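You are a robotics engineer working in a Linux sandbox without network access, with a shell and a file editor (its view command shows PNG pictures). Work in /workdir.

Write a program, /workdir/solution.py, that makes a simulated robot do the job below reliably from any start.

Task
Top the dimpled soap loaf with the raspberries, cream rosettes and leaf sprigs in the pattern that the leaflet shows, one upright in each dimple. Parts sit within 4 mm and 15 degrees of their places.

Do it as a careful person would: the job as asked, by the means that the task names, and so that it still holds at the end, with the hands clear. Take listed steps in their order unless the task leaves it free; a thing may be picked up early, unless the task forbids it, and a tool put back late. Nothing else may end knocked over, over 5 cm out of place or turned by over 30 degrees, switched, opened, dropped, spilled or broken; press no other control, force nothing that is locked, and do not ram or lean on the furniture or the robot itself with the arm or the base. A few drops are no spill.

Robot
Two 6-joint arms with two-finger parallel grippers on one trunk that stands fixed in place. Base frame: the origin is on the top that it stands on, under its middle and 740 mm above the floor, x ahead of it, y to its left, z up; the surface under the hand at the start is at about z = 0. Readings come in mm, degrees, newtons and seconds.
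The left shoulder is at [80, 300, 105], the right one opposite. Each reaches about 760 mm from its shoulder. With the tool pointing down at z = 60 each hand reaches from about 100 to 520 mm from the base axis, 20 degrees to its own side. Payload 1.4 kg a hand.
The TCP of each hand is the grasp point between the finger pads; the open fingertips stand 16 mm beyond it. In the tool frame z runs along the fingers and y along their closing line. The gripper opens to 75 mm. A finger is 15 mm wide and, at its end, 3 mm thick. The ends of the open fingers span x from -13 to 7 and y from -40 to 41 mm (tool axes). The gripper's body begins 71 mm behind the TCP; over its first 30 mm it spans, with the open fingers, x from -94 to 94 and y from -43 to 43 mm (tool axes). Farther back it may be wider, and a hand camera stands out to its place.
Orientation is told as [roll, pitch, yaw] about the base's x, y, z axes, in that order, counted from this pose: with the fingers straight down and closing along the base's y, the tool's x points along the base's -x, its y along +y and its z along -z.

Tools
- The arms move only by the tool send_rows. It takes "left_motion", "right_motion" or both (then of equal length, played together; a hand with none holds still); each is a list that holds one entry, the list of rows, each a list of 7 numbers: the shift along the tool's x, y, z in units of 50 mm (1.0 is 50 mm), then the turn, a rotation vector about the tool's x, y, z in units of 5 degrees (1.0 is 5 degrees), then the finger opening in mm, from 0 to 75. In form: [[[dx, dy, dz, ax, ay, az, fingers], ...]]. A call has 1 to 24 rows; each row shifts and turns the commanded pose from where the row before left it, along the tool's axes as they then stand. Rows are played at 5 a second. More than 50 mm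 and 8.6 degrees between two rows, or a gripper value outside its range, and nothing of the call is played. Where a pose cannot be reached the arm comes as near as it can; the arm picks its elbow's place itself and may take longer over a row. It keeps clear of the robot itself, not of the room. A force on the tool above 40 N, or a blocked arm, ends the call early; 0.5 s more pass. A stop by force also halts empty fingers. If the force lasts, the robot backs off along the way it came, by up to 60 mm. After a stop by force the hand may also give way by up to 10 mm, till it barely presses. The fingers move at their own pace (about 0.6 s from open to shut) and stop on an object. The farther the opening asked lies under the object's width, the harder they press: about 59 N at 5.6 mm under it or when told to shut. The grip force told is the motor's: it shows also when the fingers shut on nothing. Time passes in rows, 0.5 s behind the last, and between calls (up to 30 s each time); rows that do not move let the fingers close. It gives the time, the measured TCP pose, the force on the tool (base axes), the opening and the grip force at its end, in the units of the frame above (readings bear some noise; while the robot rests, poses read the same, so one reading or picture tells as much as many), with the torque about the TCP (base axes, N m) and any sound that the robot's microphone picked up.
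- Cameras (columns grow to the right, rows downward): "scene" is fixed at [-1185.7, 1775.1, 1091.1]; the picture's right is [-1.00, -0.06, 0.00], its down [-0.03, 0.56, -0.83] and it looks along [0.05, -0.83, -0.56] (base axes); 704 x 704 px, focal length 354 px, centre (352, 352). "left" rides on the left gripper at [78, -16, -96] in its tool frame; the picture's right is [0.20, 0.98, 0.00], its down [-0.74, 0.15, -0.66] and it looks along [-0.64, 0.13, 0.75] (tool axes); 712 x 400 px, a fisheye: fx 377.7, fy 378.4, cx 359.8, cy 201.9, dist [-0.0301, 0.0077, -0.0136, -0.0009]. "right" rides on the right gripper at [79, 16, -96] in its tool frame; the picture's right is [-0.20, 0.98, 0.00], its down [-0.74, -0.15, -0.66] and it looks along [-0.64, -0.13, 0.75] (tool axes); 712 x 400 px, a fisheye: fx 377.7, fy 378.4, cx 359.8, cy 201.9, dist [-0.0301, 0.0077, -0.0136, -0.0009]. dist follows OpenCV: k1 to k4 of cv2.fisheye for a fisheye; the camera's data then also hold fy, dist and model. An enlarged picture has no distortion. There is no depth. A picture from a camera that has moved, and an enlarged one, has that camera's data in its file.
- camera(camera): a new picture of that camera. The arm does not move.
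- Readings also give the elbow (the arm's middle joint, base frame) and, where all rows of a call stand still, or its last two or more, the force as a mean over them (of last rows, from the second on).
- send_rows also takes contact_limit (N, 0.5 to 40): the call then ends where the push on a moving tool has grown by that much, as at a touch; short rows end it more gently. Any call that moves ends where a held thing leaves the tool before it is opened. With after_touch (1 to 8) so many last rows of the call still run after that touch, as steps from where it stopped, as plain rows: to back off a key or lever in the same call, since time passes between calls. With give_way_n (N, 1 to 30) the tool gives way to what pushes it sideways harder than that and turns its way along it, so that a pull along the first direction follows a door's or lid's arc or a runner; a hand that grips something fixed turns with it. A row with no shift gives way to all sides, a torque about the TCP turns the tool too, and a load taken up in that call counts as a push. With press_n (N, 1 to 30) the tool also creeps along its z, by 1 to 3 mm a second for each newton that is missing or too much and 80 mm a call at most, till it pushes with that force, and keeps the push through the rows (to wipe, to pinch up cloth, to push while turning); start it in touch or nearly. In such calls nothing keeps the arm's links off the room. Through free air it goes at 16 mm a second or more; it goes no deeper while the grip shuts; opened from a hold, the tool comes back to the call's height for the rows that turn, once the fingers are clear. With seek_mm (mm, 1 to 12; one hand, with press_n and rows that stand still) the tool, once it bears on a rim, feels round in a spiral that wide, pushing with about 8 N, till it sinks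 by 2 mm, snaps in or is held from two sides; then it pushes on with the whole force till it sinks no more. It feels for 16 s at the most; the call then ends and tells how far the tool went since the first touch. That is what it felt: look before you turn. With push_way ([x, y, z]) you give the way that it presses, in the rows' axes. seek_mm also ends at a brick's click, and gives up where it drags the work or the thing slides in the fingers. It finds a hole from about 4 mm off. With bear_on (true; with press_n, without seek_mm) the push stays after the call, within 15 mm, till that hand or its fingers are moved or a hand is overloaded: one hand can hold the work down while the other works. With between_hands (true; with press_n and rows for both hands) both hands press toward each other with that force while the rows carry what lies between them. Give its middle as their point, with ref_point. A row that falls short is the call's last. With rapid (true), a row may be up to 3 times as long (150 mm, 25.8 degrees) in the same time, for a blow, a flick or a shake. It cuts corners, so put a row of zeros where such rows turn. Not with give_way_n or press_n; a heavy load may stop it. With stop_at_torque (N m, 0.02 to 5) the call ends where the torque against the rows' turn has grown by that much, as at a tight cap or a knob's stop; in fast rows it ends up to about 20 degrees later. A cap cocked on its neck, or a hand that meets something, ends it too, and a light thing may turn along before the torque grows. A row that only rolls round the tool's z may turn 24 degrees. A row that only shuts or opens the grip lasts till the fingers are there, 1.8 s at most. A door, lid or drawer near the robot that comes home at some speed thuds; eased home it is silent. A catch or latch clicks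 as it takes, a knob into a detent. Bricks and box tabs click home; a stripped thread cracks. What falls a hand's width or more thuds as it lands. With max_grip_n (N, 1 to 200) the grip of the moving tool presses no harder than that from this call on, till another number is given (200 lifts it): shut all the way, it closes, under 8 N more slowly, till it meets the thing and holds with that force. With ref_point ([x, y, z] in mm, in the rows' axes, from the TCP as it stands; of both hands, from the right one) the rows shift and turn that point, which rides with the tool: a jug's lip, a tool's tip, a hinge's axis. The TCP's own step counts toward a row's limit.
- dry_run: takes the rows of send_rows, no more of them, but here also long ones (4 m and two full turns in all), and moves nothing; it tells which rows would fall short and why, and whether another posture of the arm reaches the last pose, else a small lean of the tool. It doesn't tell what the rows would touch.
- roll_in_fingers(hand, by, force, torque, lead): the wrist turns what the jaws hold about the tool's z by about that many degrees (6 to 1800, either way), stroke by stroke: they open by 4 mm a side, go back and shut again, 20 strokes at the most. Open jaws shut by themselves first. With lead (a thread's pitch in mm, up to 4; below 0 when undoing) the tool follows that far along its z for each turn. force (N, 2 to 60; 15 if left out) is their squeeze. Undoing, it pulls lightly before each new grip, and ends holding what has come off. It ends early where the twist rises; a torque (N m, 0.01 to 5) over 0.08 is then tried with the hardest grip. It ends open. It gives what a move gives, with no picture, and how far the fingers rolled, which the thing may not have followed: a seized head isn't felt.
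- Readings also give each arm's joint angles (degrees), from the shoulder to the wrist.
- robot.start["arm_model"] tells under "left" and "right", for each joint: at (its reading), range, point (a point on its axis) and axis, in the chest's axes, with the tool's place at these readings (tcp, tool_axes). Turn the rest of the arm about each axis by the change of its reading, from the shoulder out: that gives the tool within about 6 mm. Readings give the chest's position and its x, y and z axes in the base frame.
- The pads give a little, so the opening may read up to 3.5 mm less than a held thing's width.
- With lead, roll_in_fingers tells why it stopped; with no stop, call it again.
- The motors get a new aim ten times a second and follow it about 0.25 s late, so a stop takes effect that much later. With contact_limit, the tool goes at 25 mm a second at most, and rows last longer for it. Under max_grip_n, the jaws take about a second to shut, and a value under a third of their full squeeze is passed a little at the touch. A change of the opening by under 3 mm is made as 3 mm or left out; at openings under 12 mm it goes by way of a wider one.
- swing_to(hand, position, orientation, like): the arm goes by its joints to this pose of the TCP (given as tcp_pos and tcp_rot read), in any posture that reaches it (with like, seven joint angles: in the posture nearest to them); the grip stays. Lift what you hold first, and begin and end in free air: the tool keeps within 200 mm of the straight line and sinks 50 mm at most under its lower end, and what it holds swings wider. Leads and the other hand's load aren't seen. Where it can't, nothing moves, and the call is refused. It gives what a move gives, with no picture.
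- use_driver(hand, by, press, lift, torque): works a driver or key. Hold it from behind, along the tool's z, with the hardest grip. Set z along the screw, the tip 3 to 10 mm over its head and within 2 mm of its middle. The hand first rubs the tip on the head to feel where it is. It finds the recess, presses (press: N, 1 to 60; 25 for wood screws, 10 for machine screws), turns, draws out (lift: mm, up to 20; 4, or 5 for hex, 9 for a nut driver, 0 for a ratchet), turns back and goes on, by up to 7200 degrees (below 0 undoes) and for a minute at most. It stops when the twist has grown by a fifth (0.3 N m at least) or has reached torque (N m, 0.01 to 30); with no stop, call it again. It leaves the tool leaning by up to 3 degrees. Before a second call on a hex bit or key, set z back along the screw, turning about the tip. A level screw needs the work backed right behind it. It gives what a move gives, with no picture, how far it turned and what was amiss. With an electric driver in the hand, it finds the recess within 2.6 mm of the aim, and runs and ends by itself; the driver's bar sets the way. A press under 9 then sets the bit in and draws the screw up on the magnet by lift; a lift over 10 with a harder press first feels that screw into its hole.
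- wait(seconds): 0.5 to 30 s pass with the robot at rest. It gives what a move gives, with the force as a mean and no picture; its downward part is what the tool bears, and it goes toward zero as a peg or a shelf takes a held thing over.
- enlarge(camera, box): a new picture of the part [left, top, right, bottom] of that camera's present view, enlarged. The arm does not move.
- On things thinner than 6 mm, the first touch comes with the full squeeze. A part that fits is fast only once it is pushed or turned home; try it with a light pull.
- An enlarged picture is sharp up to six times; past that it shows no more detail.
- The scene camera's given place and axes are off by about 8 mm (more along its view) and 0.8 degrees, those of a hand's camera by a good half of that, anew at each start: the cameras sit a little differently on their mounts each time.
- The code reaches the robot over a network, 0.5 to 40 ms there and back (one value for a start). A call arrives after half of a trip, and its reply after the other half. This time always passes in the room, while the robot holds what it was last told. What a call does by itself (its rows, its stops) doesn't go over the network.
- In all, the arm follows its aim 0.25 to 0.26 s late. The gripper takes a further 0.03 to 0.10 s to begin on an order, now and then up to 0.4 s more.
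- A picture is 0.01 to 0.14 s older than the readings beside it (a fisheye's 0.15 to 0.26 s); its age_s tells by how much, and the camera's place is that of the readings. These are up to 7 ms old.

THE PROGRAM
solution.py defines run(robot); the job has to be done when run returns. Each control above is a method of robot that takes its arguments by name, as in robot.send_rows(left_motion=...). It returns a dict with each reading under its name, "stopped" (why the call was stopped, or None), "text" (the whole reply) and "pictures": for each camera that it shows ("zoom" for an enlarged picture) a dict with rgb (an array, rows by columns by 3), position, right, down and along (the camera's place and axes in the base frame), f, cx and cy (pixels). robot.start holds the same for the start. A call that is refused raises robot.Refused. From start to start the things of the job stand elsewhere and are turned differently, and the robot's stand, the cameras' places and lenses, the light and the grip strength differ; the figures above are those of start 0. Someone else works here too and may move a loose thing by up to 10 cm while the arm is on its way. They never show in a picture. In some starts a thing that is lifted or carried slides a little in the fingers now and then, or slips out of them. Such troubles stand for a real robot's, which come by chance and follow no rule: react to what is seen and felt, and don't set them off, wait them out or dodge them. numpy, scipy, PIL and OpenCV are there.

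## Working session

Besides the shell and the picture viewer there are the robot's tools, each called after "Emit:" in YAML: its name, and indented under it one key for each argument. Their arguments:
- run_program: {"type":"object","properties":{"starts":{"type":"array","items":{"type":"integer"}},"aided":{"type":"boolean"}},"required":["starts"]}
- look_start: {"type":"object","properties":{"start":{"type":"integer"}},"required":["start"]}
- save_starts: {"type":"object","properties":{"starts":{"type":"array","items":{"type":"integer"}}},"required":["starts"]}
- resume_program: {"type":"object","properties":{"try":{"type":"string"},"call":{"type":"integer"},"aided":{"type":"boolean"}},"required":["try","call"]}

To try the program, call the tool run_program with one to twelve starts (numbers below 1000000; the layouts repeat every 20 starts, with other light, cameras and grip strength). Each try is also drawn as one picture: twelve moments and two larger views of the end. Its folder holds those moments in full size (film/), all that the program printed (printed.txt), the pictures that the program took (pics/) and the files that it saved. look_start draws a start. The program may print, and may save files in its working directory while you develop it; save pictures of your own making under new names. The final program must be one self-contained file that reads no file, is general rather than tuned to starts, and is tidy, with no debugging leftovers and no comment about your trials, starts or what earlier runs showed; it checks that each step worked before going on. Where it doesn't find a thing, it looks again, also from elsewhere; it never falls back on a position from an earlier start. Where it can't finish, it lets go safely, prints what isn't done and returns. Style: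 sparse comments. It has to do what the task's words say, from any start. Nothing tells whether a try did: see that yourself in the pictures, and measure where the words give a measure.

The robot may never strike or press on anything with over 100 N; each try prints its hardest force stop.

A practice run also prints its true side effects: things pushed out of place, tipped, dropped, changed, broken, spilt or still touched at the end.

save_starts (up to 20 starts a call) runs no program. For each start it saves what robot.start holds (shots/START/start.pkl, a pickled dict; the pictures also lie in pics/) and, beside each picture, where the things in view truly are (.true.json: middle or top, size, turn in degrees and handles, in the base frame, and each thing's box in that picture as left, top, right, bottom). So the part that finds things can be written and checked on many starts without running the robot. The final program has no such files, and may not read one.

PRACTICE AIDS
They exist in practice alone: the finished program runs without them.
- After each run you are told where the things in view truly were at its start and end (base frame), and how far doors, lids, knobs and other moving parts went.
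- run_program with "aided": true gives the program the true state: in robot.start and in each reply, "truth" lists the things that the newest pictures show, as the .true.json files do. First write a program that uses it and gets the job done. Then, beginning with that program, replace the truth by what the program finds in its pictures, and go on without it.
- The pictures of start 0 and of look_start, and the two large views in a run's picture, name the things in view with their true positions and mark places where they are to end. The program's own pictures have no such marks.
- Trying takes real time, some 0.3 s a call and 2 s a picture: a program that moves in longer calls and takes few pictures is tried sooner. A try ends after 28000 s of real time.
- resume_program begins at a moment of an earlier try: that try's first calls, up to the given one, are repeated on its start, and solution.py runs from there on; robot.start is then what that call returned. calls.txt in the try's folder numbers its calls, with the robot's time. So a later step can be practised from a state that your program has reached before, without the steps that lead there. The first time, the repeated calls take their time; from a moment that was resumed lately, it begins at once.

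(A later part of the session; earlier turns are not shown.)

```bash
cd /workdir/dev; cat p7_job.py
```

```text
# ---------------------------------------------------------------- getting about

CARRY_Z = 120
OPEN, AJAR, WIDE = 29, 36, 75


class Mover:
    def __init__(self, robot):
        self.hands = []
        self.hands += [Hand(robot, side, self.hands) for side in ("left", "right")]
        self.scene = Scene(self.hands)
        random = np.random.default_rng(0).uniform((-90, -35, 30, -20, -55, -112), (90, 50, 130, 98, 55, 112), (12000, 6)) * DEG
        self.postures = {}
        for hand in self.hands:
            T = hand.chain.fk(random)
            useful = (T[:, 2, 3] > 130) & (T[:, 0, 3] > 100) & (np.abs(T[:, 1, 3]) < 470) & (T[:, 2, 2] < -0.45)
            self.postures[hand] = random[useful & (hand.chain.slack(random) > 7)]

    def margin(self, hand):
        return 11 if hand.sightings > 4 else 22

    def above(self, hand, T):
        """The pose straight above, as near carrying height as the arm gets."""
        poses = np.array([raised(T, dz) for dz in np.arange(max(CARRY_Z - T[2, 3], 0), -0.1, -6)])
        return poses[np.argmax(hand.slack(hand.angles_for(poses)) > 1)]

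    def rise(self, hand):
        """The way up to carrying height, as a list that is empty if the hand is there."""
        T = self.above(hand, hand.pose)
        return [T] if T[2, 3] > hand.pose[2, 3] + 4 and hand.slack(hand.angles_for(T)) > 0 else []

    def route(self, hand, goal, detours=1500):
        """Clear waypoints from where the hand is to these joint angles, or None."""
        def clear(a, b):
            gaps = self.scene.gap(hand, np.linspace(a, b, 24))
            return gaps.min() >= min(self.margin(hand), gaps[0] - 1, gaps[-1] - 1)

        rise = self.rise(hand)
        start = hand.angles_for(rise[0]) if rise else hand.angles
        if clear(start, goal):
            return rise + [goal]
        arches = (start + goal) / 2 + np.outer([4, 8, 14, 22], (0, -DEG, 0, 0, 0, 0))
        vias = self.postures[hand]
        vias = np.r_[arches, vias[np.argsort(norm(vias - start) + norm(vias - goal))[:detours]]]
        for via in vias[(self.scene.gap(hand, vias) > self.margin(hand)) & (hand.slack(vias) > 2)]:
            if clear(start, via) and clear(via, goal):
                return rise + [via, goal]
        return None

    def travel(self, hand, goal):
        way = self.route(hand, hand.angles_for(goal))
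        if way is None:
            raise Mishap(f"the {hand.side} hand finds no clear way")
        hand.move(*way)

    def park(self, hand):
        if np.abs(hand.angles - hand.home).max() > 8 * DEG:
            self.travel(hand, hand.chain.fk(hand.home))

    def employ(self, hand):
        for other in self.hands:
            if other is not hand:
                self.park(other)


# ---------------------------------------------------------------- looking

def side_view(k):
    """The k-th of a series of slanting directions that go all round."""
    return unit(UP + 0.8 * turn(2, 2.4 * k)[:3, 0])


class Watcher(Mover):
    def __init__(self, robot):
        super().__init__(robot)
        self.calibration = Calibration(self.hands)
        self.visits = {hand: np.zeros(len(self.postures[hand])) for hand in self.hands}
        self.glimpse, self.upset, self.losses = None, None, []

    def draw_back(self, hand):
        p = hand.pose[:3, 3]
        hand.move(grasp_pose((min(p[0] - 60, 290), p[1], max(p[2], 135)), 0, 12 * DEG), hand.home)

    def get_ready(self, hand):
        """Measures where the camera sits behind its fingers, and its colour cast."""
        for attempt in range(4):
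            hand.move(hand.angles_for(grasp_pose(hand.chain.base + (190, 0, 145), (25 * attempt - 30) * DEG * hand.sign, 12 * DEG)))
            pictures = []
            for opening in (18, 45, WIDE):
                hand.grip(opening)
                pictures.append(hand.look())
            fit = fit_fingers(pictures)
            if fit.share() > 0.65:
                hand.camera.mount = inv(fit.T) @ hand.camera.mount
                hand.camera.cast += white_balance(pictures[-1])
                hand.ready = True
                return self.park(hand)
        raise Mishap(f"the {hand.side} camera doesn't make out its fingers")

    def quality(self, camera, free, eyes, spots, face=UP, distance=320):
        """How well each spot is seen from each of these camera poses, from 0 to 1."""
        V = spots - eyes[:, None, :3, 3]
        seen = np.minimum(sample(free, camera.project(V @ eyes[:, :3, :3])) / 25, 1)
        steep = np.clip((-unit(V) @ face - 0.45) / 0.4, 0, 1)
        near = np.clip(2 - norm(V) / distance, 0, 1)
        if not self.scene.loaf.lost:
            for z in (45, RIM_Z):
                crossing = spots + V * ((z - spots[:, 2]) / np.minimum(V[..., 2], -1))[..., None]
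                seen *= (box_gap(apply(inv(self.scene.loaf.T), crossing), OUTER, 100) > 10) | (spots[:, 2] > 40)
        return seen * steep * near

    def sight(self, hand, picture, landmark):
        """Whether the picture shows the landmark where it was or where it has been moved to."""
        scene, before, add = self.scene, landmark.T, partial(self.calibration.add, hand, picture, landmark)
        robot, tall = scene.robot_bodies(hand), scene.tall_bodies()
        screens = robot if landmark is scene.loaf else robot + tall
        riders = [p for p in scene.parts() if landmark.under(p.middle) and p.on_loaf == (landmark is scene.loaf)]

        def fit_at(guess, doubt):
            bodies = [apply(guess @ inv(before), part.body()) for part in riders]
            return landmark.fit(picture, picture.free(screens + bodies), guess, doubt)

        def fits():
            if not landmark.lost and hand.sightings > 3:
                spots = apply(before, grid(*np.outer(landmark.half, np.linspace(-1, 1, 7)), [landmark.top]))
                free = picture.free(screens)
                if np.mean(sample(free, picture.project(spots)) > 3) > 0.15 and norm(spots - picture.eye[:3, 3]).min() < 400:
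                    for doubt in (3, 7) if landmark is scene.loaf else (3,):
                        yield fit_at(before, doubt), False
                if np.mean(self.quality(hand.camera, free, picture.eye[None], spots) > 0.1) < 0.2:
                    return
            for guess in landmark.guesses(picture, picture.free(screens + tall[:not scene.card.lost])):
                fit = fit_at(landmark.nearest_turn(guess), 20)
                if before is not None:
                    yield fit, False
                yield fit, True

        if not any(fit is not None and add(fit.T, fit.information, new) for fit, new in fits()):
            return False
        for part in riders:
            part.T = landmark.T @ inv(before) @ part.T
        return True

    def look(self, hand, at=None):
        """A picture that knows which landmarks it shows; the nearest of them sets the hand's pose.

        When looking at a point on a landmark, only that one counts.
        """
        picture, scene = hand.look(), self.scene
        landmarks = [scene.loaf] + scene.trays * (hand.sightings > 3)
        landmarks = [m for m in landmarks if at is not None and m.under(at)] or landmarks
        landmarks.sort(key=lambda m: -np.inf if m.lost else -box_gap(apply(inv(m.T), picture.hand[:3, 3]), m.half, m.top))
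        picture.shows = [landmark for landmark in landmarks if self.sight(hand, picture, landmark)]
        if scene.card.lost and hand.sightings > 2:
            stand, scene.pattern, glimpse = read_leaflet(picture)
            self.glimpse = self.glimpse if glimpse is None else glimpse
            if stand is not None:
                self.calibration.add(hand, picture, scene.card, stand, np.zeros((6, 6)), True)
        return picture

    def survey(self, spots, wanted, distance=320, face=UP, hands=None, variety=0.5, at=None):
        """Takes the picture that shows most of the wanted spots, and lowers the wish for those."""
        choices = []
        for hand in hands or [h for h in self.hands if h.held is None]:
            free = cv2.distanceTransform(1 - hand.camera.blind(WIDE), cv2.DIST_L2, 3)
            eyes = hand.chain.fk(self.postures[hand]) @ hand.camera.mount
            merit = self.quality(hand.camera, free, eyes, spots, face, distance) @ wanted
            merit *= variety ** self.visits[hand] * (1 - 0.04 * norm(self.postures[hand] - hand.angles))
            choices += [(merit[i], hand, i) for i in np.argsort(-merit)[:600]]
        for _, hand, i in sorted(choices, key=lambda choice: -choice[0]):
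            goal = self.postures[hand][i]
            if self.scene.gap(hand, goal, WIDE) > self.margin(hand) + 10 and hand.slack(goal) > 3:
                self.employ(hand)
                hand.opening = hand.opening if self.rise(hand) else WIDE
                way = self.route(hand, goal, 25)
                if way:
                    break
        else:
            raise Mishap("there is no place to look from")
        self.visits[hand] += np.exp(-norm(self.postures[hand] - goal) ** 2 / 0.6)
        hand.move(*way)
        if hand.opening != WIDE:
            hand.grip(WIDE)
        picture = self.look(hand, at)
        wanted *= 1 - 0.85 * self.quality(hand.camera, picture.free(), picture.eye[None], spots, face, distance)[0]
        return hand, picture

    def table_spots(self, z):
        """Places all over the table, with a weight that is highest ahead of the robot."""
        spots = grid(np.arange(60, 661, 50), np.arange(-525, 526, 50), [z])
        return spots, np.exp(-((spots[:, 0] - 270) / 280) ** 2 - (spots[:, 1] / 600) ** 2)

    def find_loaf(self):
        spots, wanted = self.table_spots(SOAP_Z)
        wanted *= np.exp(-(spots[:, 1] / 250) ** 2)
        for _ in range(12):
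            if not self.scene.loaf.lost:
                return
            self.survey(spots, wanted, 380)
        raise Mishap("the loaf is not to be seen")

    def calibrate(self, hand):
        """Looks at the loaf from all sorts of postures."""
        for k in range(16):
            if hand.sightings >= 8:
                return
            spots = apply(self.scene.loaf.T, grid((-160, -80, 0, 80, 160), (-45, 45), [SOAP_Z]))
            self.survey(spots, np.ones(len(spots)), (300, 190)[k % 2], hands=[hand], variety=0.25)
        raise Mishap(f"the {hand.side} camera doesn't make out the loaf")

    def find_leaflet(self):
        spots = grid((450, 550), np.arange(-400, 401, 50), (100, 200))
        wanted = np.ones(len(spots))
        for k in range(14):
            if not self.scene.card.lost:
                return
            if self.glimpse is None or k % 3 == 2:
                self.survey(spots, wanted, 450, unit(np.array([-2, 0, 1])))
            else:
                ahead = unit(self.glimpse * (1, 1, 0))
                across = np.outer(np.arange(-200, 201, 50), np.cross(UP, ahead))
                field = np.concatenate([self.glimpse + across + k * (0.5 * ahead + UP) for k in (-55, 0, 55)])
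                self.survey(field, np.ones(len(field)), 400, unit(UP - 2 * ahead))
        raise Mishap("the leaflet can't be read")

    def view(self, picture, middle, screens=()):
        """The picture, and what of it is free of these screens and of the parts in front of a part with this middle."""
        eye = picture.eye[:3, 3]
        nearer = [p.body() for p in self.scene.parts() if 15 < norm(p.middle - middle) < 70 and norm(p.middle - eye) < norm(middle - eye)]
        return picture, picture.free([*screens, *nearer])

    def locate(self, picture, part, screens=()):
        """The fit of a part's outline near where it is thought to be, and the share of the outline that it met."""
        fit = fit_part([self.view(picture, part.middle, screens)], part.kind, part.T)
        return (part.T, 0) if fit is None else (fit.T, fit.share(least=35 if screens else 15))

    def missing(self):
        """The kinds of which fewer parts are known than the pattern needs."""
        known = [part.kind for part in self.scene.parts()] + [hand.held.kind for hand in self.hands if hand.held]
        return [kind for kind in range(3) if known.count(kind) < self.scene.pattern.count(kind)]

    def forget(self, part):
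        self.scene.loose.remove(part)
        self.losses.append(part.middle)

    def note_spot(self, picture, free, screens, kind, X):
        """Takes what is spotted at X for a known part or for a new one, if its outline is a part's."""
        scene, upset = self.scene, self.upset is not None
        X = picture.hit(picture.project(X), scene.floor(X) + 10)
        standing, *lying = (Part(kind, T, upset) for T in attitudes(X, scene.floor(X), 6))
        T, share = self.locate(picture, standing, screens)
        same = [p for p in scene.parts() if min(norm(p.middle - X), norm(p.middle - apply(T, 10 * UP))) < 17]
        if same:
            if share > 0.55 and not same[0].examined:
                same[0].kind, same[0].T = kind, T
        elif sample(free, picture.project(X + 12 * circle(12))).min() > 2:
            if share > 0.65:
                scene.loose.append(Part(kind, T, upset))
            elif upset and kind in self.missing() and any(self.locate(picture, p, screens)[1] > 0.6 for p in lying):
                scene.loose.append(standing)

    def note_parts(self, hand, picture):
        """Brings the list of loose parts up to date. The loaf is searched only for a part that was dropped."""
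        scene = self.scene
        robot = scene.robot_bodies(hand)
        screens = robot + scene.tall_bodies()
        free = picture.free(screens)
        for part in [p for p in scene.loose if not p.on_loaf]:
            seen = self.quality(hand.camera, free, picture.eye[None], part.middle[None])[0, 0] > 0.6
            if seen and not could_be(part.kind, core_tone(picture, free, part.T)):
                self.forget(part)
        for kind, X in spot_parts(picture, free, TRAY_Z):
            if scene.fixed_gap(X + 10 * UP) > 5:
                self.note_spot(picture, free, screens, kind, X)
        if self.upset is not None and self.missing() and scene.loaf in picture.shows:
            stars = [apply(scene.loaf.T, star + grid((-9, 9), (-9, 9), (0, 10))) for star in STARS]
            others = stars + [part.body() for part in scene.parts() if part.on_loaf]
            for kind, X in spot_parts(picture, picture.free(robot + others), SOAP_Z):
                if kind in self.missing() and scene.loaf.under(X):
                    self.note_spot(picture, picture.free(robot), robot + stars, kind, X)

    def examine(self, part):
        """Looks at a part from several sides to tell whether it stands or lies; forgets it if it isn't there."""
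        scene, views, spots = self.scene, [], part.middle + 12 * circle(8)
        for k in range(7):
            hand, picture = self.survey(spots, np.ones(8), 170, side_view(k), at=part.middle)
            free = picture.free(scene.robot_bodies(hand))
            if self.quality(hand.camera, free, picture.eye[None], spots, UP, 200).mean() > 0.3:
                views.append(picture)
            if len(views) == 3:
                break
        for _ in range(2):
            screened = [self.view(picture, part.middle) for picture in views]
            guesses = attitudes(part.middle, scene.floor(part.middle), 12)
            fits = [[fit for view in screened if (fit := fit_part([view], part.kind, T))] for T in guesses]
            scores = np.array([sum(fit.score() for fit in found) for found in fits]) / max(len(views), 1)
            if scores.max() < 0.1:
                break
            scores[0] += 0.05 * (part.kind == RASPBERRY) * bool(fits[0])
            found = fits[scores.argmax()]
            part.T = max(found, key=Fit.score).T
            part.T[:3, 3] += np.mean([apply(fit.T, 10 * UP) for fit in found], 0) - part.middle
        part.suspect, part.examined = False, True
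        if scores.max() < 0.25 or any(norm(p.middle - part.middle) < 12 for p in scene.parts() if p is not part):
            self.forget(part)

    def examine_suspects(self):
        for part in [p for p in self.scene.loose if p.suspect]:
            self.examine(part)

    def find_parts(self, looks, near=None):
        """Searches the table and the loaf, or what is near a point, till no part is missing."""
        spots, wanted = self.table_spots(12)
        spots[[self.scene.loaf.under(spot) for spot in spots], 2] = SOAP_Z + 10
        if near is not None:
            wanted = np.exp(-(norm((spots - near)[:, :2]) / 90) ** 2)
        for _ in range(looks):
            if self.missing():
                self.note_parts(*self.survey(spots, wanted, 320 if near is None else 240))
                self.examine_suspects()
```

```bash
cd /workdir/dev; cat p8_plan.py
```

```text
# ---------------------------------------------------------------- planning

GRASP_Z, WAIST_Z = (4.3, 5.3, 6.3), (7, 4.5, 8)
TILTS = np.array([-20, -10, 0, 10, 20, 28]) * DEG
TURNS = np.arange(-110, 111, 10) * DEG
LEAN = 10 * DEG
NO_WAY = -50

Step = namedtuple("Step", "hand part grasp grip goal")


def grip_with(kind, tilt):
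    """A part's pose in a hand that holds it at this tilt."""
    return inv(grasp_pose((GRASP_Z[kind] + 2.5 * abs(np.sin(tilt))) * UP, 0, tilt))


def leaned(grip, lean):
    """What stands upright in the hand when a part at this grip leans ahead by this angle."""
    return pose(turn(1, -lean)[:3, :3] @ grip[:3, :3], grip[:3, 3])


def heading(T):
    return unit(-T[:3, 0] * (1, 1, 0))


def opening_for(part):
    return OPEN if upright(part.T) else AJAR


def best(ways):
    """Of (merit, way) pairs the best way, or None if none is possible."""
    return max([(NO_WAY, None), *ways], key=lambda way: way[0])[1]


class Planner(Watcher):
    def __init__(self, robot):
        super().__init__(robot)
        self.failed = []

    def site(self, goal):
        """A goal is a dimple's number or a pose on the table."""
        return self.scene.seat(goal) if isinstance(goal, int) else goal

    def rate(self, hand, poses, middle, opening=OPEN):
        """The merit of each of these poses of the hand at a part with this middle."""
        merits, foot = np.full(len(poses), 2.0 * NO_WAY), middle - 10 * UP
        angles = hand.angles_for(np.array([raised(poses, dz) for dz in (0, 12, 40, max(45, 90 - foot[2]))]))
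        slack = hand.slack(angles[:3]).min(0)
        reached = slack > 2
        if not reached.any():
            return merits
        G, angles = poses[reached], angles[:, reached]
        low = hand.slack(angles[3]) < 1
        angles[3, low] = angles[2, low]
        room = self.scene.gap(hand, angles, opening, middle, fine=True).min(0)
        eyes = (raised(G, 20) @ hand.camera.mount)[:, :3, 3]
        sight = foot + np.arange(15, 130, 8)[:, None, None] * unit(eyes - foot)
        view = np.minimum(self.scene.part_gap(sight, middle), self.scene.fixed_gap(sight + 6 * UP)).min(0)
        merit = np.minimum(room, 4) + 0.2 * np.minimum(view, 8) + 0.3 * np.minimum(slack[reached], 8) - 2 * low
        for F in self.failed:
            merit -= 3 * ((norm((G - F)[:, :3, 3]) < 12) & (norm((G - F)[:, :3, 1]) < 0.5))
        merits[reached] = np.where(room < 0, 2 * NO_WAY, merit)
        return merits

    def hold(self, hand, part, grip, lift=0):
        """The merit and the pose of the best way to hold a part where it is, so that it sits at grip in the hand."""
        foot = part.middle + (lift - 10) * UP
        out = foot - hand.chain.base
        G = shift(*foot) @ turn(2, np.arctan2(out[1], out[0]) + TURNS - np.arctan2(*heading(inv(grip))[1::-1])) @ inv(grip)
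        merits = self.rate(hand, G, foot + 10 * UP, opening_for(part)) - 1.2 * np.abs(TURNS)
        if not upright(part.T):
            merits -= 6 * np.abs(G[:, :3, 1] @ part.T[:3, 2])
        return merits.max(), G[merits.argmax()]

    def setting(self, hand, goal, grip):
        """The merit, the hand's pose and the part's lean of the best way to set down a part that sits at grip.

        A part enters a dimple leaning; one that was picked up lying is let go as near upright as the hand allows.
        """
        if isinstance(goal, int):
            leans, steepest = {LEAN: 0, -LEAN: 0.7}, np.cos(33 * DEG)
        else:
            steepest = np.cos(41 * DEG)
            leans = {0: 0} if -grip[2, 2] > steepest else {lean * DEG: abs(lean) / 5 - 5 for lean in (25, 30, 35, -25, -30, -35)}
        ways = [(2 * NO_WAY, None, 0)]
        for lean, cost in leans.items():
            if -leaned(grip, lean)[2, 2] > steepest:
                merit, G = self.hold(hand, Part(None, self.site(goal)), leaned(grip, lean), 13 * abs(np.sin(lean)))
                ways.append((merit - cost, G, lean))
        return max(ways, key=lambda way: way[0])

    def plan(self, parts, goal):
        """The best step that takes one of the parts to a goal with one hand, or None."""
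        ways, most, step = [], NO_WAY, None
        for hand, tilt in product(self.hands, TILTS):
            grip = grip_with(parts[0].kind, tilt)
            merit = self.setting(hand, goal, grip)[0] - 0.1 * abs(tilt / DEG - 2)
            if merit > NO_WAY:
                ways.append((merit, hand, grip))
        for (k, part), (merit, hand, grip) in product(enumerate(parts), ways):
            if merit + 8 - k > most:
                taking, grasp = self.hold(hand, part, grip)
                if merit + taking - k > most:
                    most, step = merit + taking - k, Step(hand, part, grasp, grip, goal)
        return step

    def righting_grasps(self, part):
        """Merit, hand and pose of each grasp on a lying part that slants enough to stand it up afterwards."""
        yaws, tilts = np.arctan2(*part.T[1::-1, 2]) + np.pi * np.array([0, 0, 1, 1]), np.array([-34, -28, 34, 40]) * DEG
        G = grasp_pose(apply(part.T, WAIST_Z[part.kind] * UP), yaws, tilts) @ shift(0, 0, 4)
        return [(merit, hand, grasp) for hand in self.hands
                for merit, grasp in zip(self.rate(hand, G, part.middle, AJAR), G) if merit > NO_WAY]

    def plan_righting(self, part):
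        """A step that stands a lying part up on the table, or else lays it down where that can be done."""
        goals, grasps = self.clearings(part.middle), self.righting_grasps(part)
        for goal in goals:
            steps = [(merit, Step(hand, part, grasp, inv(grasp) @ part.T, goal)) for merit, hand, grasp in grasps]
            if step := best((merit + self.setting(step.hand, goal, step.grip)[0], step) for merit, step in steps):
                return step
        for step in filter(None, (self.plan([part], goal) for goal in goals[::2])):
            laid = self.setting(step.hand, step.goal, step.grip)[1] @ inv(step.grasp) @ part.T
            if self.righting_grasps(Part(part.kind, laid)):
                return step
        return None

    def vacant(self, but=None):
        scene = self.scene
        others = [p.middle for p in scene.parts() if p is not but]
        return [i for i in range(len(DIMPLES)) if all(norm(scene.seat(i)[:3, 3] + 10 * UP - p) > 23 for p in others)]

    def clearings(self, near):
        """Free places on the table, those near a point first."""
        scene = self.scene
        spots = grid(np.arange(130, 451, 40), np.arange(-380, 381, 40), [0])
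        free = (scene.fixed_gap(spots + 70 * UP) > 58) & (scene.part_gap(spots + 10 * UP) > 39)
        for tray in scene.trays:
            free &= tray.lost or box_gap(apply(inv(tray.T), spots), tray.half, 99) > 25
        return [shift(*spot) for spot in sorted(spots[free], key=lambda spot: norm(spot - near))]

    def steps(self):
        """The steps that might come next, by urgency; those that can't be done are None.

        Stray parts on the loaf come first, then the low kinds before the tall ones.
        A dimple beyond a hand's reach is served by way of another place.
        """
        scene = self.scene
        for part in [p for p in scene.loose if p.on_loaf]:
            if upright(part.T):
                goals = sorted((i for i in self.vacant(part) if scene.pattern[i] == part.kind),
                               key=lambda i: norm(scene.seat(i)[:3, 3] - part.middle))
                yield from (self.plan([part], goal) for goal in goals + self.clearings(part.middle)[:8])
            else:
                yield self.plan_righting(part)
        for kind in (RASPBERRY, ROSETTE, LEAF):
            parts = sorted((p for p in scene.loose if p.kind == kind), key=lambda p: min(norm(p.middle - h.chain.base) for h in self.hands))
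            standing = [p for p in parts if upright(p.T)]
            goals = [i for i in self.vacant() if scene.pattern[i] == kind and standing]
            for goal in sorted(goals, key=lambda i: -norm(scene.seat(i)[:3, 3] - standing[-1].middle)):
                yield self.plan(standing, goal)
                for via in sorted(self.vacant(), key=lambda i: abs(scene.seat(i)[1, 3]))[:3] + self.clearings((200, 0, 0))[:6]:
                    if self.plan([Part(kind, self.site(via))], goal):
                        yield self.plan(standing, via)
            yield from (self.plan_righting(p) for p in parts if p not in standing)

    def choose(self):
        return next(filter(None, self.steps()), None)
```

```bash
cd /workdir/dev; cat p9_job.py; cat hooks.py rec.py ex10.py
```

```text
# ---------------------------------------------------------------- the job

# By kind: the most that a seated part's height, tilt and offset seem to add up to.
SEATED = 3.0, 2.15, 1.6


class Job(Planner):
    def __init__(self, robot):
        super().__init__(robot)
        self.passed, self.redone, self.taken = set(), Counter(), None

    def disturb(self, X):
        """What is near the fingers' work has to be inspected anew."""
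        self.passed = {i for i in self.passed if norm(self.scene.seat(i)[:3, 3] - X) > 55}

    def approach(self, hand, part, grasp):
        """Brings the open fingers down to just above a part, following where it is seen. Returns the grasp there."""
        scene, name, planned, opening = self.scene, NAMES[part.kind], part.middle, opening_for(part)
        self.employ(hand)
        hand.opening = hand.opening if self.rise(hand) else opening
        self.travel(hand, self.above(hand, grasp))
        if hand.opening != opening:
            hand.grip(opening)
        for height, allowed, least in ((36, 2.7, 0), (24, 1.3, 0.45 if part.examined else 0.8)):
            picture = self.look(hand, planned)
            self.note_parts(hand, picture)
            T, share = self.locate(picture, part)
            if share > 0.55:
                part.T = T
            if part not in scene.loose or norm(part.middle - planned) > 12 or share < least:
                part.suspect = share < least
                raise Mishap(f"a {name} doesn't look as expected")
            G = shift(*(part.middle - planned)) @ grasp
            if scene.gap(hand, hand.angles_for(np.array([G, raised(G, 20)])), opening, part.middle, fine=True).min() < -1.5:
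                raise Mishap(f"there is no room round a {name}")
            hand.reach(raised(G, height), allowed, 3, 3)
        return G

    def pick(self, hand, part, grasp, grip):
        self.failed.append(grasp)
        G, standing, middle = self.approach(hand, part, grasp), upright(part.T), part.middle
        self.disturb(middle)
        part.suspect = True
        for attempt in range(3):
            if attempt:
                hand.grip(OPEN)
            self.taken = shift(*(part.middle - middle)) @ G
            hand.reach(self.taken, 1.3, 1.0, 3)
            hand.grip(0)
            if not 12 < hand.width < (30 if part.examined else 22):
                raise Mishap(f"the fingers missed a {NAMES[part.kind]}")
            if not standing:
                break
            self.measure_grip(hand, part)
            grip = inv(hand.pose) @ part.T
            if (hand.pose - G)[2, 3] < 2 and abs((part.middle - hand.pose[:3, 3]) @ heading(G)) < 4.5:
                break
        self.failed.pop()
        self.scene.loose.remove(part)
        hand.held = Part(part.kind, grip, not standing)
        hand.move(raised(hand.pose, 28), pace=15)

    def measure_grip(self, hand, part):
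        """Sees where the closing fingers have pushed a part to, while it is still on its floor."""
        grip = inv(hand.pose) @ part.T
        grip[1, 3] = 0
        picture = self.look(hand, part.middle)
        part.T = shift(*(hand.pose @ grip)[:2, 3], part.T[2, 3]) @ turn(2, stand_of(hand.pose)[2])
        guesses = [shift(*x * heading(hand.pose)) @ part.T for x in (-5, 0, 5)]
        fit = best_fit([self.view(picture, part.middle)], part.kind, guesses, (3, 0.2, 0.01), (0.05, 0, 0.05))
        if fit is not None and fit.score() > 0.33:
            part.T = fit.T

    def check_grip(self, hand, picture):
        """Sees whether the held part has slid between the fingers."""
        held, ahead = hand.held, heading(picture.hand)
        T = picture.hand @ held.T
        guesses = [shift(*way) @ T for way in (0 * UP, -3 * UP, -6 * UP, 3 * ahead, 6 * ahead)]
        fit = best_fit([(picture, picture.free())], held.kind, guesses, (0.3, 0.3, 0.3), (0, 0.08, 0.1, 0.08, 0.1))
        if fit is not None and norm((fit.T - T)[:3, 3]) > 1.5:
            held.T = inv(picture.hand) @ fit.T

    def carry(self, hand, goal):
        """Brings the held part over its goal, or else over another free place.

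        Returns that place, the part's pose relative to it, and its lean.
        """
        scene, held = self.scene, hand.held
        for _ in range(5):
            self.find_loaf()
            dimples = [] if held.suspect else sorted(self.vacant(), key=lambda i: scene.pattern[i] != held.kind)
            for goal in [goal] * (goal is not None) + dimples + self.clearings(hand.pose[:3, 3]):
                merit, G, lean = self.setting(hand, goal, held.T)
                if merit > NO_WAY:
                    break
            else:
                raise Mishap(f"there is no place for a {NAMES[held.kind]}")
            stand, turned = scene.loaf.stand, inv(self.site(goal)) @ G @ held.T
            self.employ(hand)
            self.failed.append(G)
            self.travel(hand, self.above(hand, G))
            picture = self.look(hand, G[:3, 3])
            if hand.width < 12:
                raise Mishap(f"a {NAMES[held.kind]} slipped out")
            scene.loaf.lost = isinstance(goal, int) and scene.loaf not in picture.shows
            if not scene.loaf.lost and scene.loaf.stand == stand:
                self.failed.pop()
                return goal, turned, lean
        raise Mishap("the loaf can't be made out from above the dimple")

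    def lower(self, hand, G, lean):
        """Dips the lowest edge of the leaning part into a dimple and brings it to the wall, so that the rest can follow."""
        way = np.sign(lean) * heading(G)
        hand.reach(shift(*5.2 * UP - 2.3 * way) @ G, 0.8, 1.3, 5)
        hand.move(shift(*1.5 * UP - 1.3 * way) @ G, pace=8, learn=0)
        hand.reach(shift(*2.7 * way) @ G, 1.2, 1.0, 2)

    def place(self, hand, goal):
        scene, held = self.scene, hand.held
        goal, turned, lean = self.carry(hand, goal)
        stand, in_dimple = scene.loaf.stand, isinstance(goal, int)
        hand.reach(raised(self.site(goal) @ turned @ inv(held.T), 12), 1.5, 2, 2)
        picture = self.look(hand, self.site(goal)[:3, 3])
        if scene.loaf.stand != stand:
            raise Mishap("the loaf has moved")
        if not held.suspect:
            self.check_grip(hand, picture)
        part = Part(held.kind, self.site(goal), held.suspect)
        self.disturb(part.middle)
        G = part.T @ turned @ inv(held.T)
        if in_dimple:
            self.lower(hand, G, lean)
        else:
            hand.reach(G, 2, 1, 3)
        hand.grip(hand.width + (14 if held.suspect else 7))
        hand.held = None
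        if in_dimple and scene.pattern[goal] == part.kind:
            scene.topped.add(goal)
        else:
            scene.loose.append(part)
        hand.move(raised(hand.pose, 32), pace=15)
        if self.locate(self.look(hand, part.middle), part)[1] < 0.55:
            if part in scene.loose:
                part.suspect = True
            else:
                self.inspect([goal])

    def seated(self, pictures, dimple):
        """Whether these pictures show the right part standing squarely in a dimple."""
        part = Part(self.scene.pattern[dimple], self.scene.seat(dimple))
        views = [self.view(picture, part.middle) for picture in pictures if norm(picture.eye[:3, 3] - part.middle) < 300]
        fit = fit_part(views, part.kind, part.T, (3, 3, 2), 0.2, (4, 3, 2.5, 2.5, 2.5))
        if fit is None or fit.share() < 0.8:
            return False
        off = apply(fit.T, 10 * UP) - part.middle
        return off[2] + 0.07 * norm(fit.T[:2, 2]) / DEG + 0.5 * norm(off[:2]) < SEATED[part.kind]

    def inspect(self, dimples):
        """Looks at these dimples from several sides; a part that doesn't sit right counts as loose again."""
        scene, wanted, views = self.scene, np.ones(len(dimples)), []
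        for k in range(14):
            spots = apply(scene.loaf.T, DIMPLES[dimples])
            _, picture = self.survey(spots, wanted, 170, unit(UP + side_view(k)), variety=0.4, at=spots[0])
            if scene.loaf in picture.shows:
                views.append((picture, inv(scene.loaf.T) @ picture.hand))
            if len(views) > 2 and wanted.max() < 0.01:
                break
        if len(views) < 2:
            scene.loaf.lost = True
            raise Mishap("the loaf can't be inspected")
        for picture, seen_from in views:
            picture.put(scene.loaf.T @ seen_from)
        for i in dimples:
            if self.seated([picture for picture, _ in views], i):
                self.passed.add(i)
            elif self.redone[i] < 3:
                self.redone[i] += 1
                self.upset = scene.seat(i)[:3, 3]
                scene.topped.remove(i)
                scene.loose.append(Part(scene.pattern[i], scene.seat(i), True))
            else:
                print(f"the {NAMES[scene.pattern[i]]} in dimple {i + 1} may not sit right")
                self.passed.add(i)

    def recover(self):
        """After a mishap: notes where a part was lost or missed, and opens empty fingers."""
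        for hand in self.hands:
            if hand.held is not None:
                hand.grip(0)
            if hand.opening == 0 and (hand.held is None or hand.width < 12):
                self.upset, hand.held = hand.pose[:3, 3], None
                self.losses.append(self.upset)
                self.passed.clear()
                hand.grip(max(hand.width + 5, OPEN))

    def prepare(self):
        """Makes sure that the cameras and arms are measured, and the loaf and the pattern known."""
        for hand in self.hands:
            if not hand.ready:
                self.get_ready(hand)
        self.find_loaf()
        for hand in self.hands:
            self.calibrate(hand)
        self.find_leaflet()

    def advance(self):
        """Does the next thing that is needed; False once there is none."""
        scene, step = self.scene, None
        for hand in self.hands:
            if hand.held is not None:
                self.place(hand, None)
        self.prepare()
        if len(scene.topped) < len(DIMPLES):
            self.examine_suspects()
            if self.losses:
                self.find_parts(6, self.losses[-1])
                self.losses.clear()
            step = self.choose()
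        if step is None and self.missing():
            self.find_parts(8)
            self.find_parts(4, self.upset)
            step = self.choose()
        if step is not None:
            self.pick(*step[:4])
            self.place(step.hand, step.goal)
        elif scene.topped - self.passed:
            self.inspect(sorted(scene.topped - self.passed))
        elif len(scene.topped) < len(DIMPLES):
            raise Mishap("no part can be brought to its dimple")
        else:
            return False
        return True

    def finish(self):
        """Puts back what a hand still holds, parks the arms and tells what isn't done."""
        scene = self.scene
        for hand in self.hands:
            if hand.held is not None:
                with suppress(Mishap):
                    hand.move(*self.rise(hand), hand.angles_for(self.above(hand, self.taken)), self.taken, pace=20)
                with suppress(Mishap):
                    hand.held = None
                    hand.grip(OPEN)
                    hand.move(raised(hand.pose, 32), pace=15)
        for hand in self.hands:
            with suppress(Mishap):
                self.park(hand)
        for state, dimples in ("topped", set(range(len(DIMPLES))) - scene.topped), ("inspected", scene.topped - self.passed):
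            if dimples:
                print(f"Not {state}: dimples", ", ".join(str(i + 1) for i in sorted(dimples)))

    def work(self):
        for hand in self.hands:
            with suppress(Mishap):
                self.draw_back(hand)
        mishaps = 0
        for _ in range(90):
            try:
                if mishaps:
                    self.recover()
                if not self.advance():
                    break
                mishaps = 0
            except Mishap as mishap:
                print(mishap)
                mishaps += 1
                if mishaps == 8:
                    break
        self.finish()


def run(robot):
    Job(robot).work()


# ---- development only: what the job saw and did
import builtins as _b
REC = [None]
def _wrap(owner, name, after):
    old = owner[name] if isinstance(owner, dict) else getattr(owner, name)
    def new(*a, **k):
        r = old(*a, **k); after(r, *a, **k); return r
    if isinstance(owner, dict): owner[name] = new
    else: setattr(owner, name, new)
def _enter(owner, name, before):
    old = getattr(owner, name)
    def new(*a, **k):
        before(*a, **k); return old(*a, **k)
    setattr(owner, name, new)
def _stack():
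    import sys; f = sys._getframe(); out = []
    while f:
        n = f.f_code.co_name
        if n not in ('new', '_stack', '<lambda>', 'run', 'work', '<module>') and n[0] != '_' and f.f_globals is globals(): out.append(n)
        f = f.f_back
    return '<'.join(out)
JOB = [None]
def _scene():
    s = JOB[0].scene
    return dict(loaf=s.loaf.T, card=s.card.T, trays=[t.T for t in s.trays], topped={i: s.pattern[i] for i in s.topped}, pattern=s.pattern, loose=[(p.kind, p.T) for p in s.loose], stands=len(JOB[0].calibration.stands))
def _looked(p, hand):
    p.index = len(LOG) - 1
    note('look', side=hand.side, pose=p.hand, q=hand.q, play=hand.play, w=hand.width, mount=hand.camera.mount, cast=hand.camera.cast.copy(), errors=hand.errors,
         held=None if hand.held is None else (hand.held.kind, hand.held.T), scene=_scene(), where=_stack(), others=[(h.side, h.angles) for h in JOB[0].hands])
def _name(m):
    s = JOB[0].scene
    return 'loaf' if m is s.loaf else 'card' if m is s.card else 'tray%d' % s.trays.index(m)
def _added(ok, c, h, p, m, T, info, new=False):
    note('add', ok=ok, name=_name(m), new=new, misfit=c.misfit, T=m.T, fit=T, info=info, hand=p.hand, model=h.chain.fk(h.angles) @ twist(h.errors[3]), sighting=c.sightings[-1][1:] if ok else None)
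    if new and ok and len(c.stands) > len(c.landmarks): print('new stand', _name(m), stand_of(m.T).round(1))
_enter(Job, 'work', lambda j: JOB.__setitem__(0, j))
_wrap(Hand, 'look', _looked)
_wrap(Calibration, 'add', _added)
_wrap(Watcher, 'look', lambda p, j, h, *a, **k: note('looked', hand=p.hand, shows=[_name(m) for m in p.shows], scene=_scene()))
_wrap(Hand, 'move', lambda r, h, *g, **k: note('move', side=h.side, goal=g[-1], pose=h.pose, q=h.q, cmd=h.command, bias=h.bias.copy(), where=_stack()))
_wrap(Hand, 'grip', lambda r, h, w: note('grip', side=h.side, to=w, w=h.width, pose=h.pose, where=_stack()))
_wrap(globals(), 'fit_part', lambda r, v, kind, guess, *a, **k: 'note_parts' in _stack() or 'examine' in _stack() or note('part', pic=v[0][0].index, kind=kind, guess=guess, eye=v[0][0].eye, T=r and r.T, share=r and r.share(), n=r and len(r.found), where=_stack()))
_enter(Job, 'pick', lambda j, h, part, g, grip: note('pick', side=h.side, kind=part.kind, T=part.T.copy(), grasp=g, grip=grip))
_enter(Watcher, 'examine', lambda j, part: note('examine', kind=part.kind, T=part.T.copy()))
_wrap(Watcher, 'examine', lambda r, j, part: note('examined', kind=part.kind, T=part.T.copy(), kept=part in j.scene.loose))
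_wrap(Watcher, 'forget', lambda r, j, part: note('forgot', kind=part.kind, T=part.T.copy(), where=_stack()))
_wrap(Job, 'seated', lambda r, j, P, i: note('seated', dimple=i, ok=r, loaf=j.scene.loaf.T, kind=j.scene.pattern[i], n=len(P)))
_enter(Job, 'place', lambda j, h, d, *a: note('place', side=h.side, kind=h.held.kind, dimple=d, grip=h.held.T))
_wrap(Job, 'carry', lambda r, j, h, g: note('carried', goal=r[0], site=j.site(r[0])))
_wrap(Job, 'lower', lambda r, j, h, G, *a: note('lowered', ok=r, G=G, lean=a[0], pose=h.pose, held=h.held.T))
def print(*a, **k):
    note('print', text=' '.join(map(str, a))); _b.print('[%d]' % sum(e[0] not in ('note', 'start') for e in LOG), *a, **k)


# ---- development only: records every call
import pickle as _pk, time as _time, traceback as _tb
LOG = []
def note(tag, **kw): LOG.append(('note', tag, kw))
class Recorder:
    def __init__(s, robot):
        s._r = robot; s.start = robot.start; s.Refused = robot.Refused; s.n = 0; s.truth = robot.start.get('truth')
        LOG.append(('start', {}, s._pack(robot.start)))
    def _pack(s, r):
        d = {k: v for k, v in r.items() if k != 'pictures'}; d['pictures'] = {}
        for c, p in r.get('pictures', {}).items():
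            p = dict(p); p['png'] = cv2.imencode('.png', p.pop('rgb'), [cv2.IMWRITE_PNG_COMPRESSION, 1])[1].tobytes(); d['pictures'][c] = p
        return d
    def __getattr__(s, name):
        def call(**kw):
            r = getattr(s._r, name)(**kw); s.n += 1
            if r.get('truth'): s.truth = r['truth']
            LOG.append((name, kw, s._pack(r)))
            return r
        return call
_run = run
def run(robot):
    t0 = _time.time()
    try: _run(Recorder(robot))
    except Exception: _tb.print_exc(file=__import__('sys').stdout)
    finally:
        _pk.dump(LOG, open('log.pkl', 'wb')); print('real %.0f s, cpu %.0f s, %d entries' % (_time.time() - t0, _time.process_time(), len(LOG)))

# ---- experiment: the job with forced drops
_rng = [None]; _n = [0]; _when = {}
_carry = Job.carry
def _dropping(self, hand, goal):
    if _rng[0] is None:
        _rng[0] = np.random.default_rng(int(abs(hand.pose[0, 3]) * 1000))
        for k, w in zip(_rng[0].choice(np.arange(1, 27), 7, replace=False), _rng[0].permutation([0, 0, 0.4, 0.6, 1, 1, 1])): _when[k] = w
    _n[0] += 1
    if _n[0] in _when and isinstance(goal, int):
        self.employ(hand)
        G = self.setting(hand, goal, hand.held.T)[1]
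        way = G is not None and self.route(hand, hand.angles_for(self.above(hand, G)))
        if way:
            w = _when[_n[0]]
            if w == 0 or len(way) > 2: hand.move(way[0])
            else:
                hand.move(*way[:-1]) if way[:-1] else None
                hand.move(hand.angles + w * (way[-1] - hand.angles))
            if w == 1: hand.move(shift(*_rng[0].uniform(-14, 14, 2), 3) @ hand.pose)
            T = hand.pose @ turn(1, _rng[0].choice([-1, 1]) * 0.3)
            if hand.slack(hand.angles_for(T)) > 0 and self.scene.gap(hand, hand.angles_for(T)) > 8: hand.move(T)
            hand.grip(45); note('dropped', kind=hand.held.kind, at=hand.pose[:3, 3])
            raise Mishap('forced drop of %s at %s' % (NAMES[hand.held.kind], hand.pose[:3, 3].round()))
    return _carry(self, hand, goal)
Job.carry = _dropping
```

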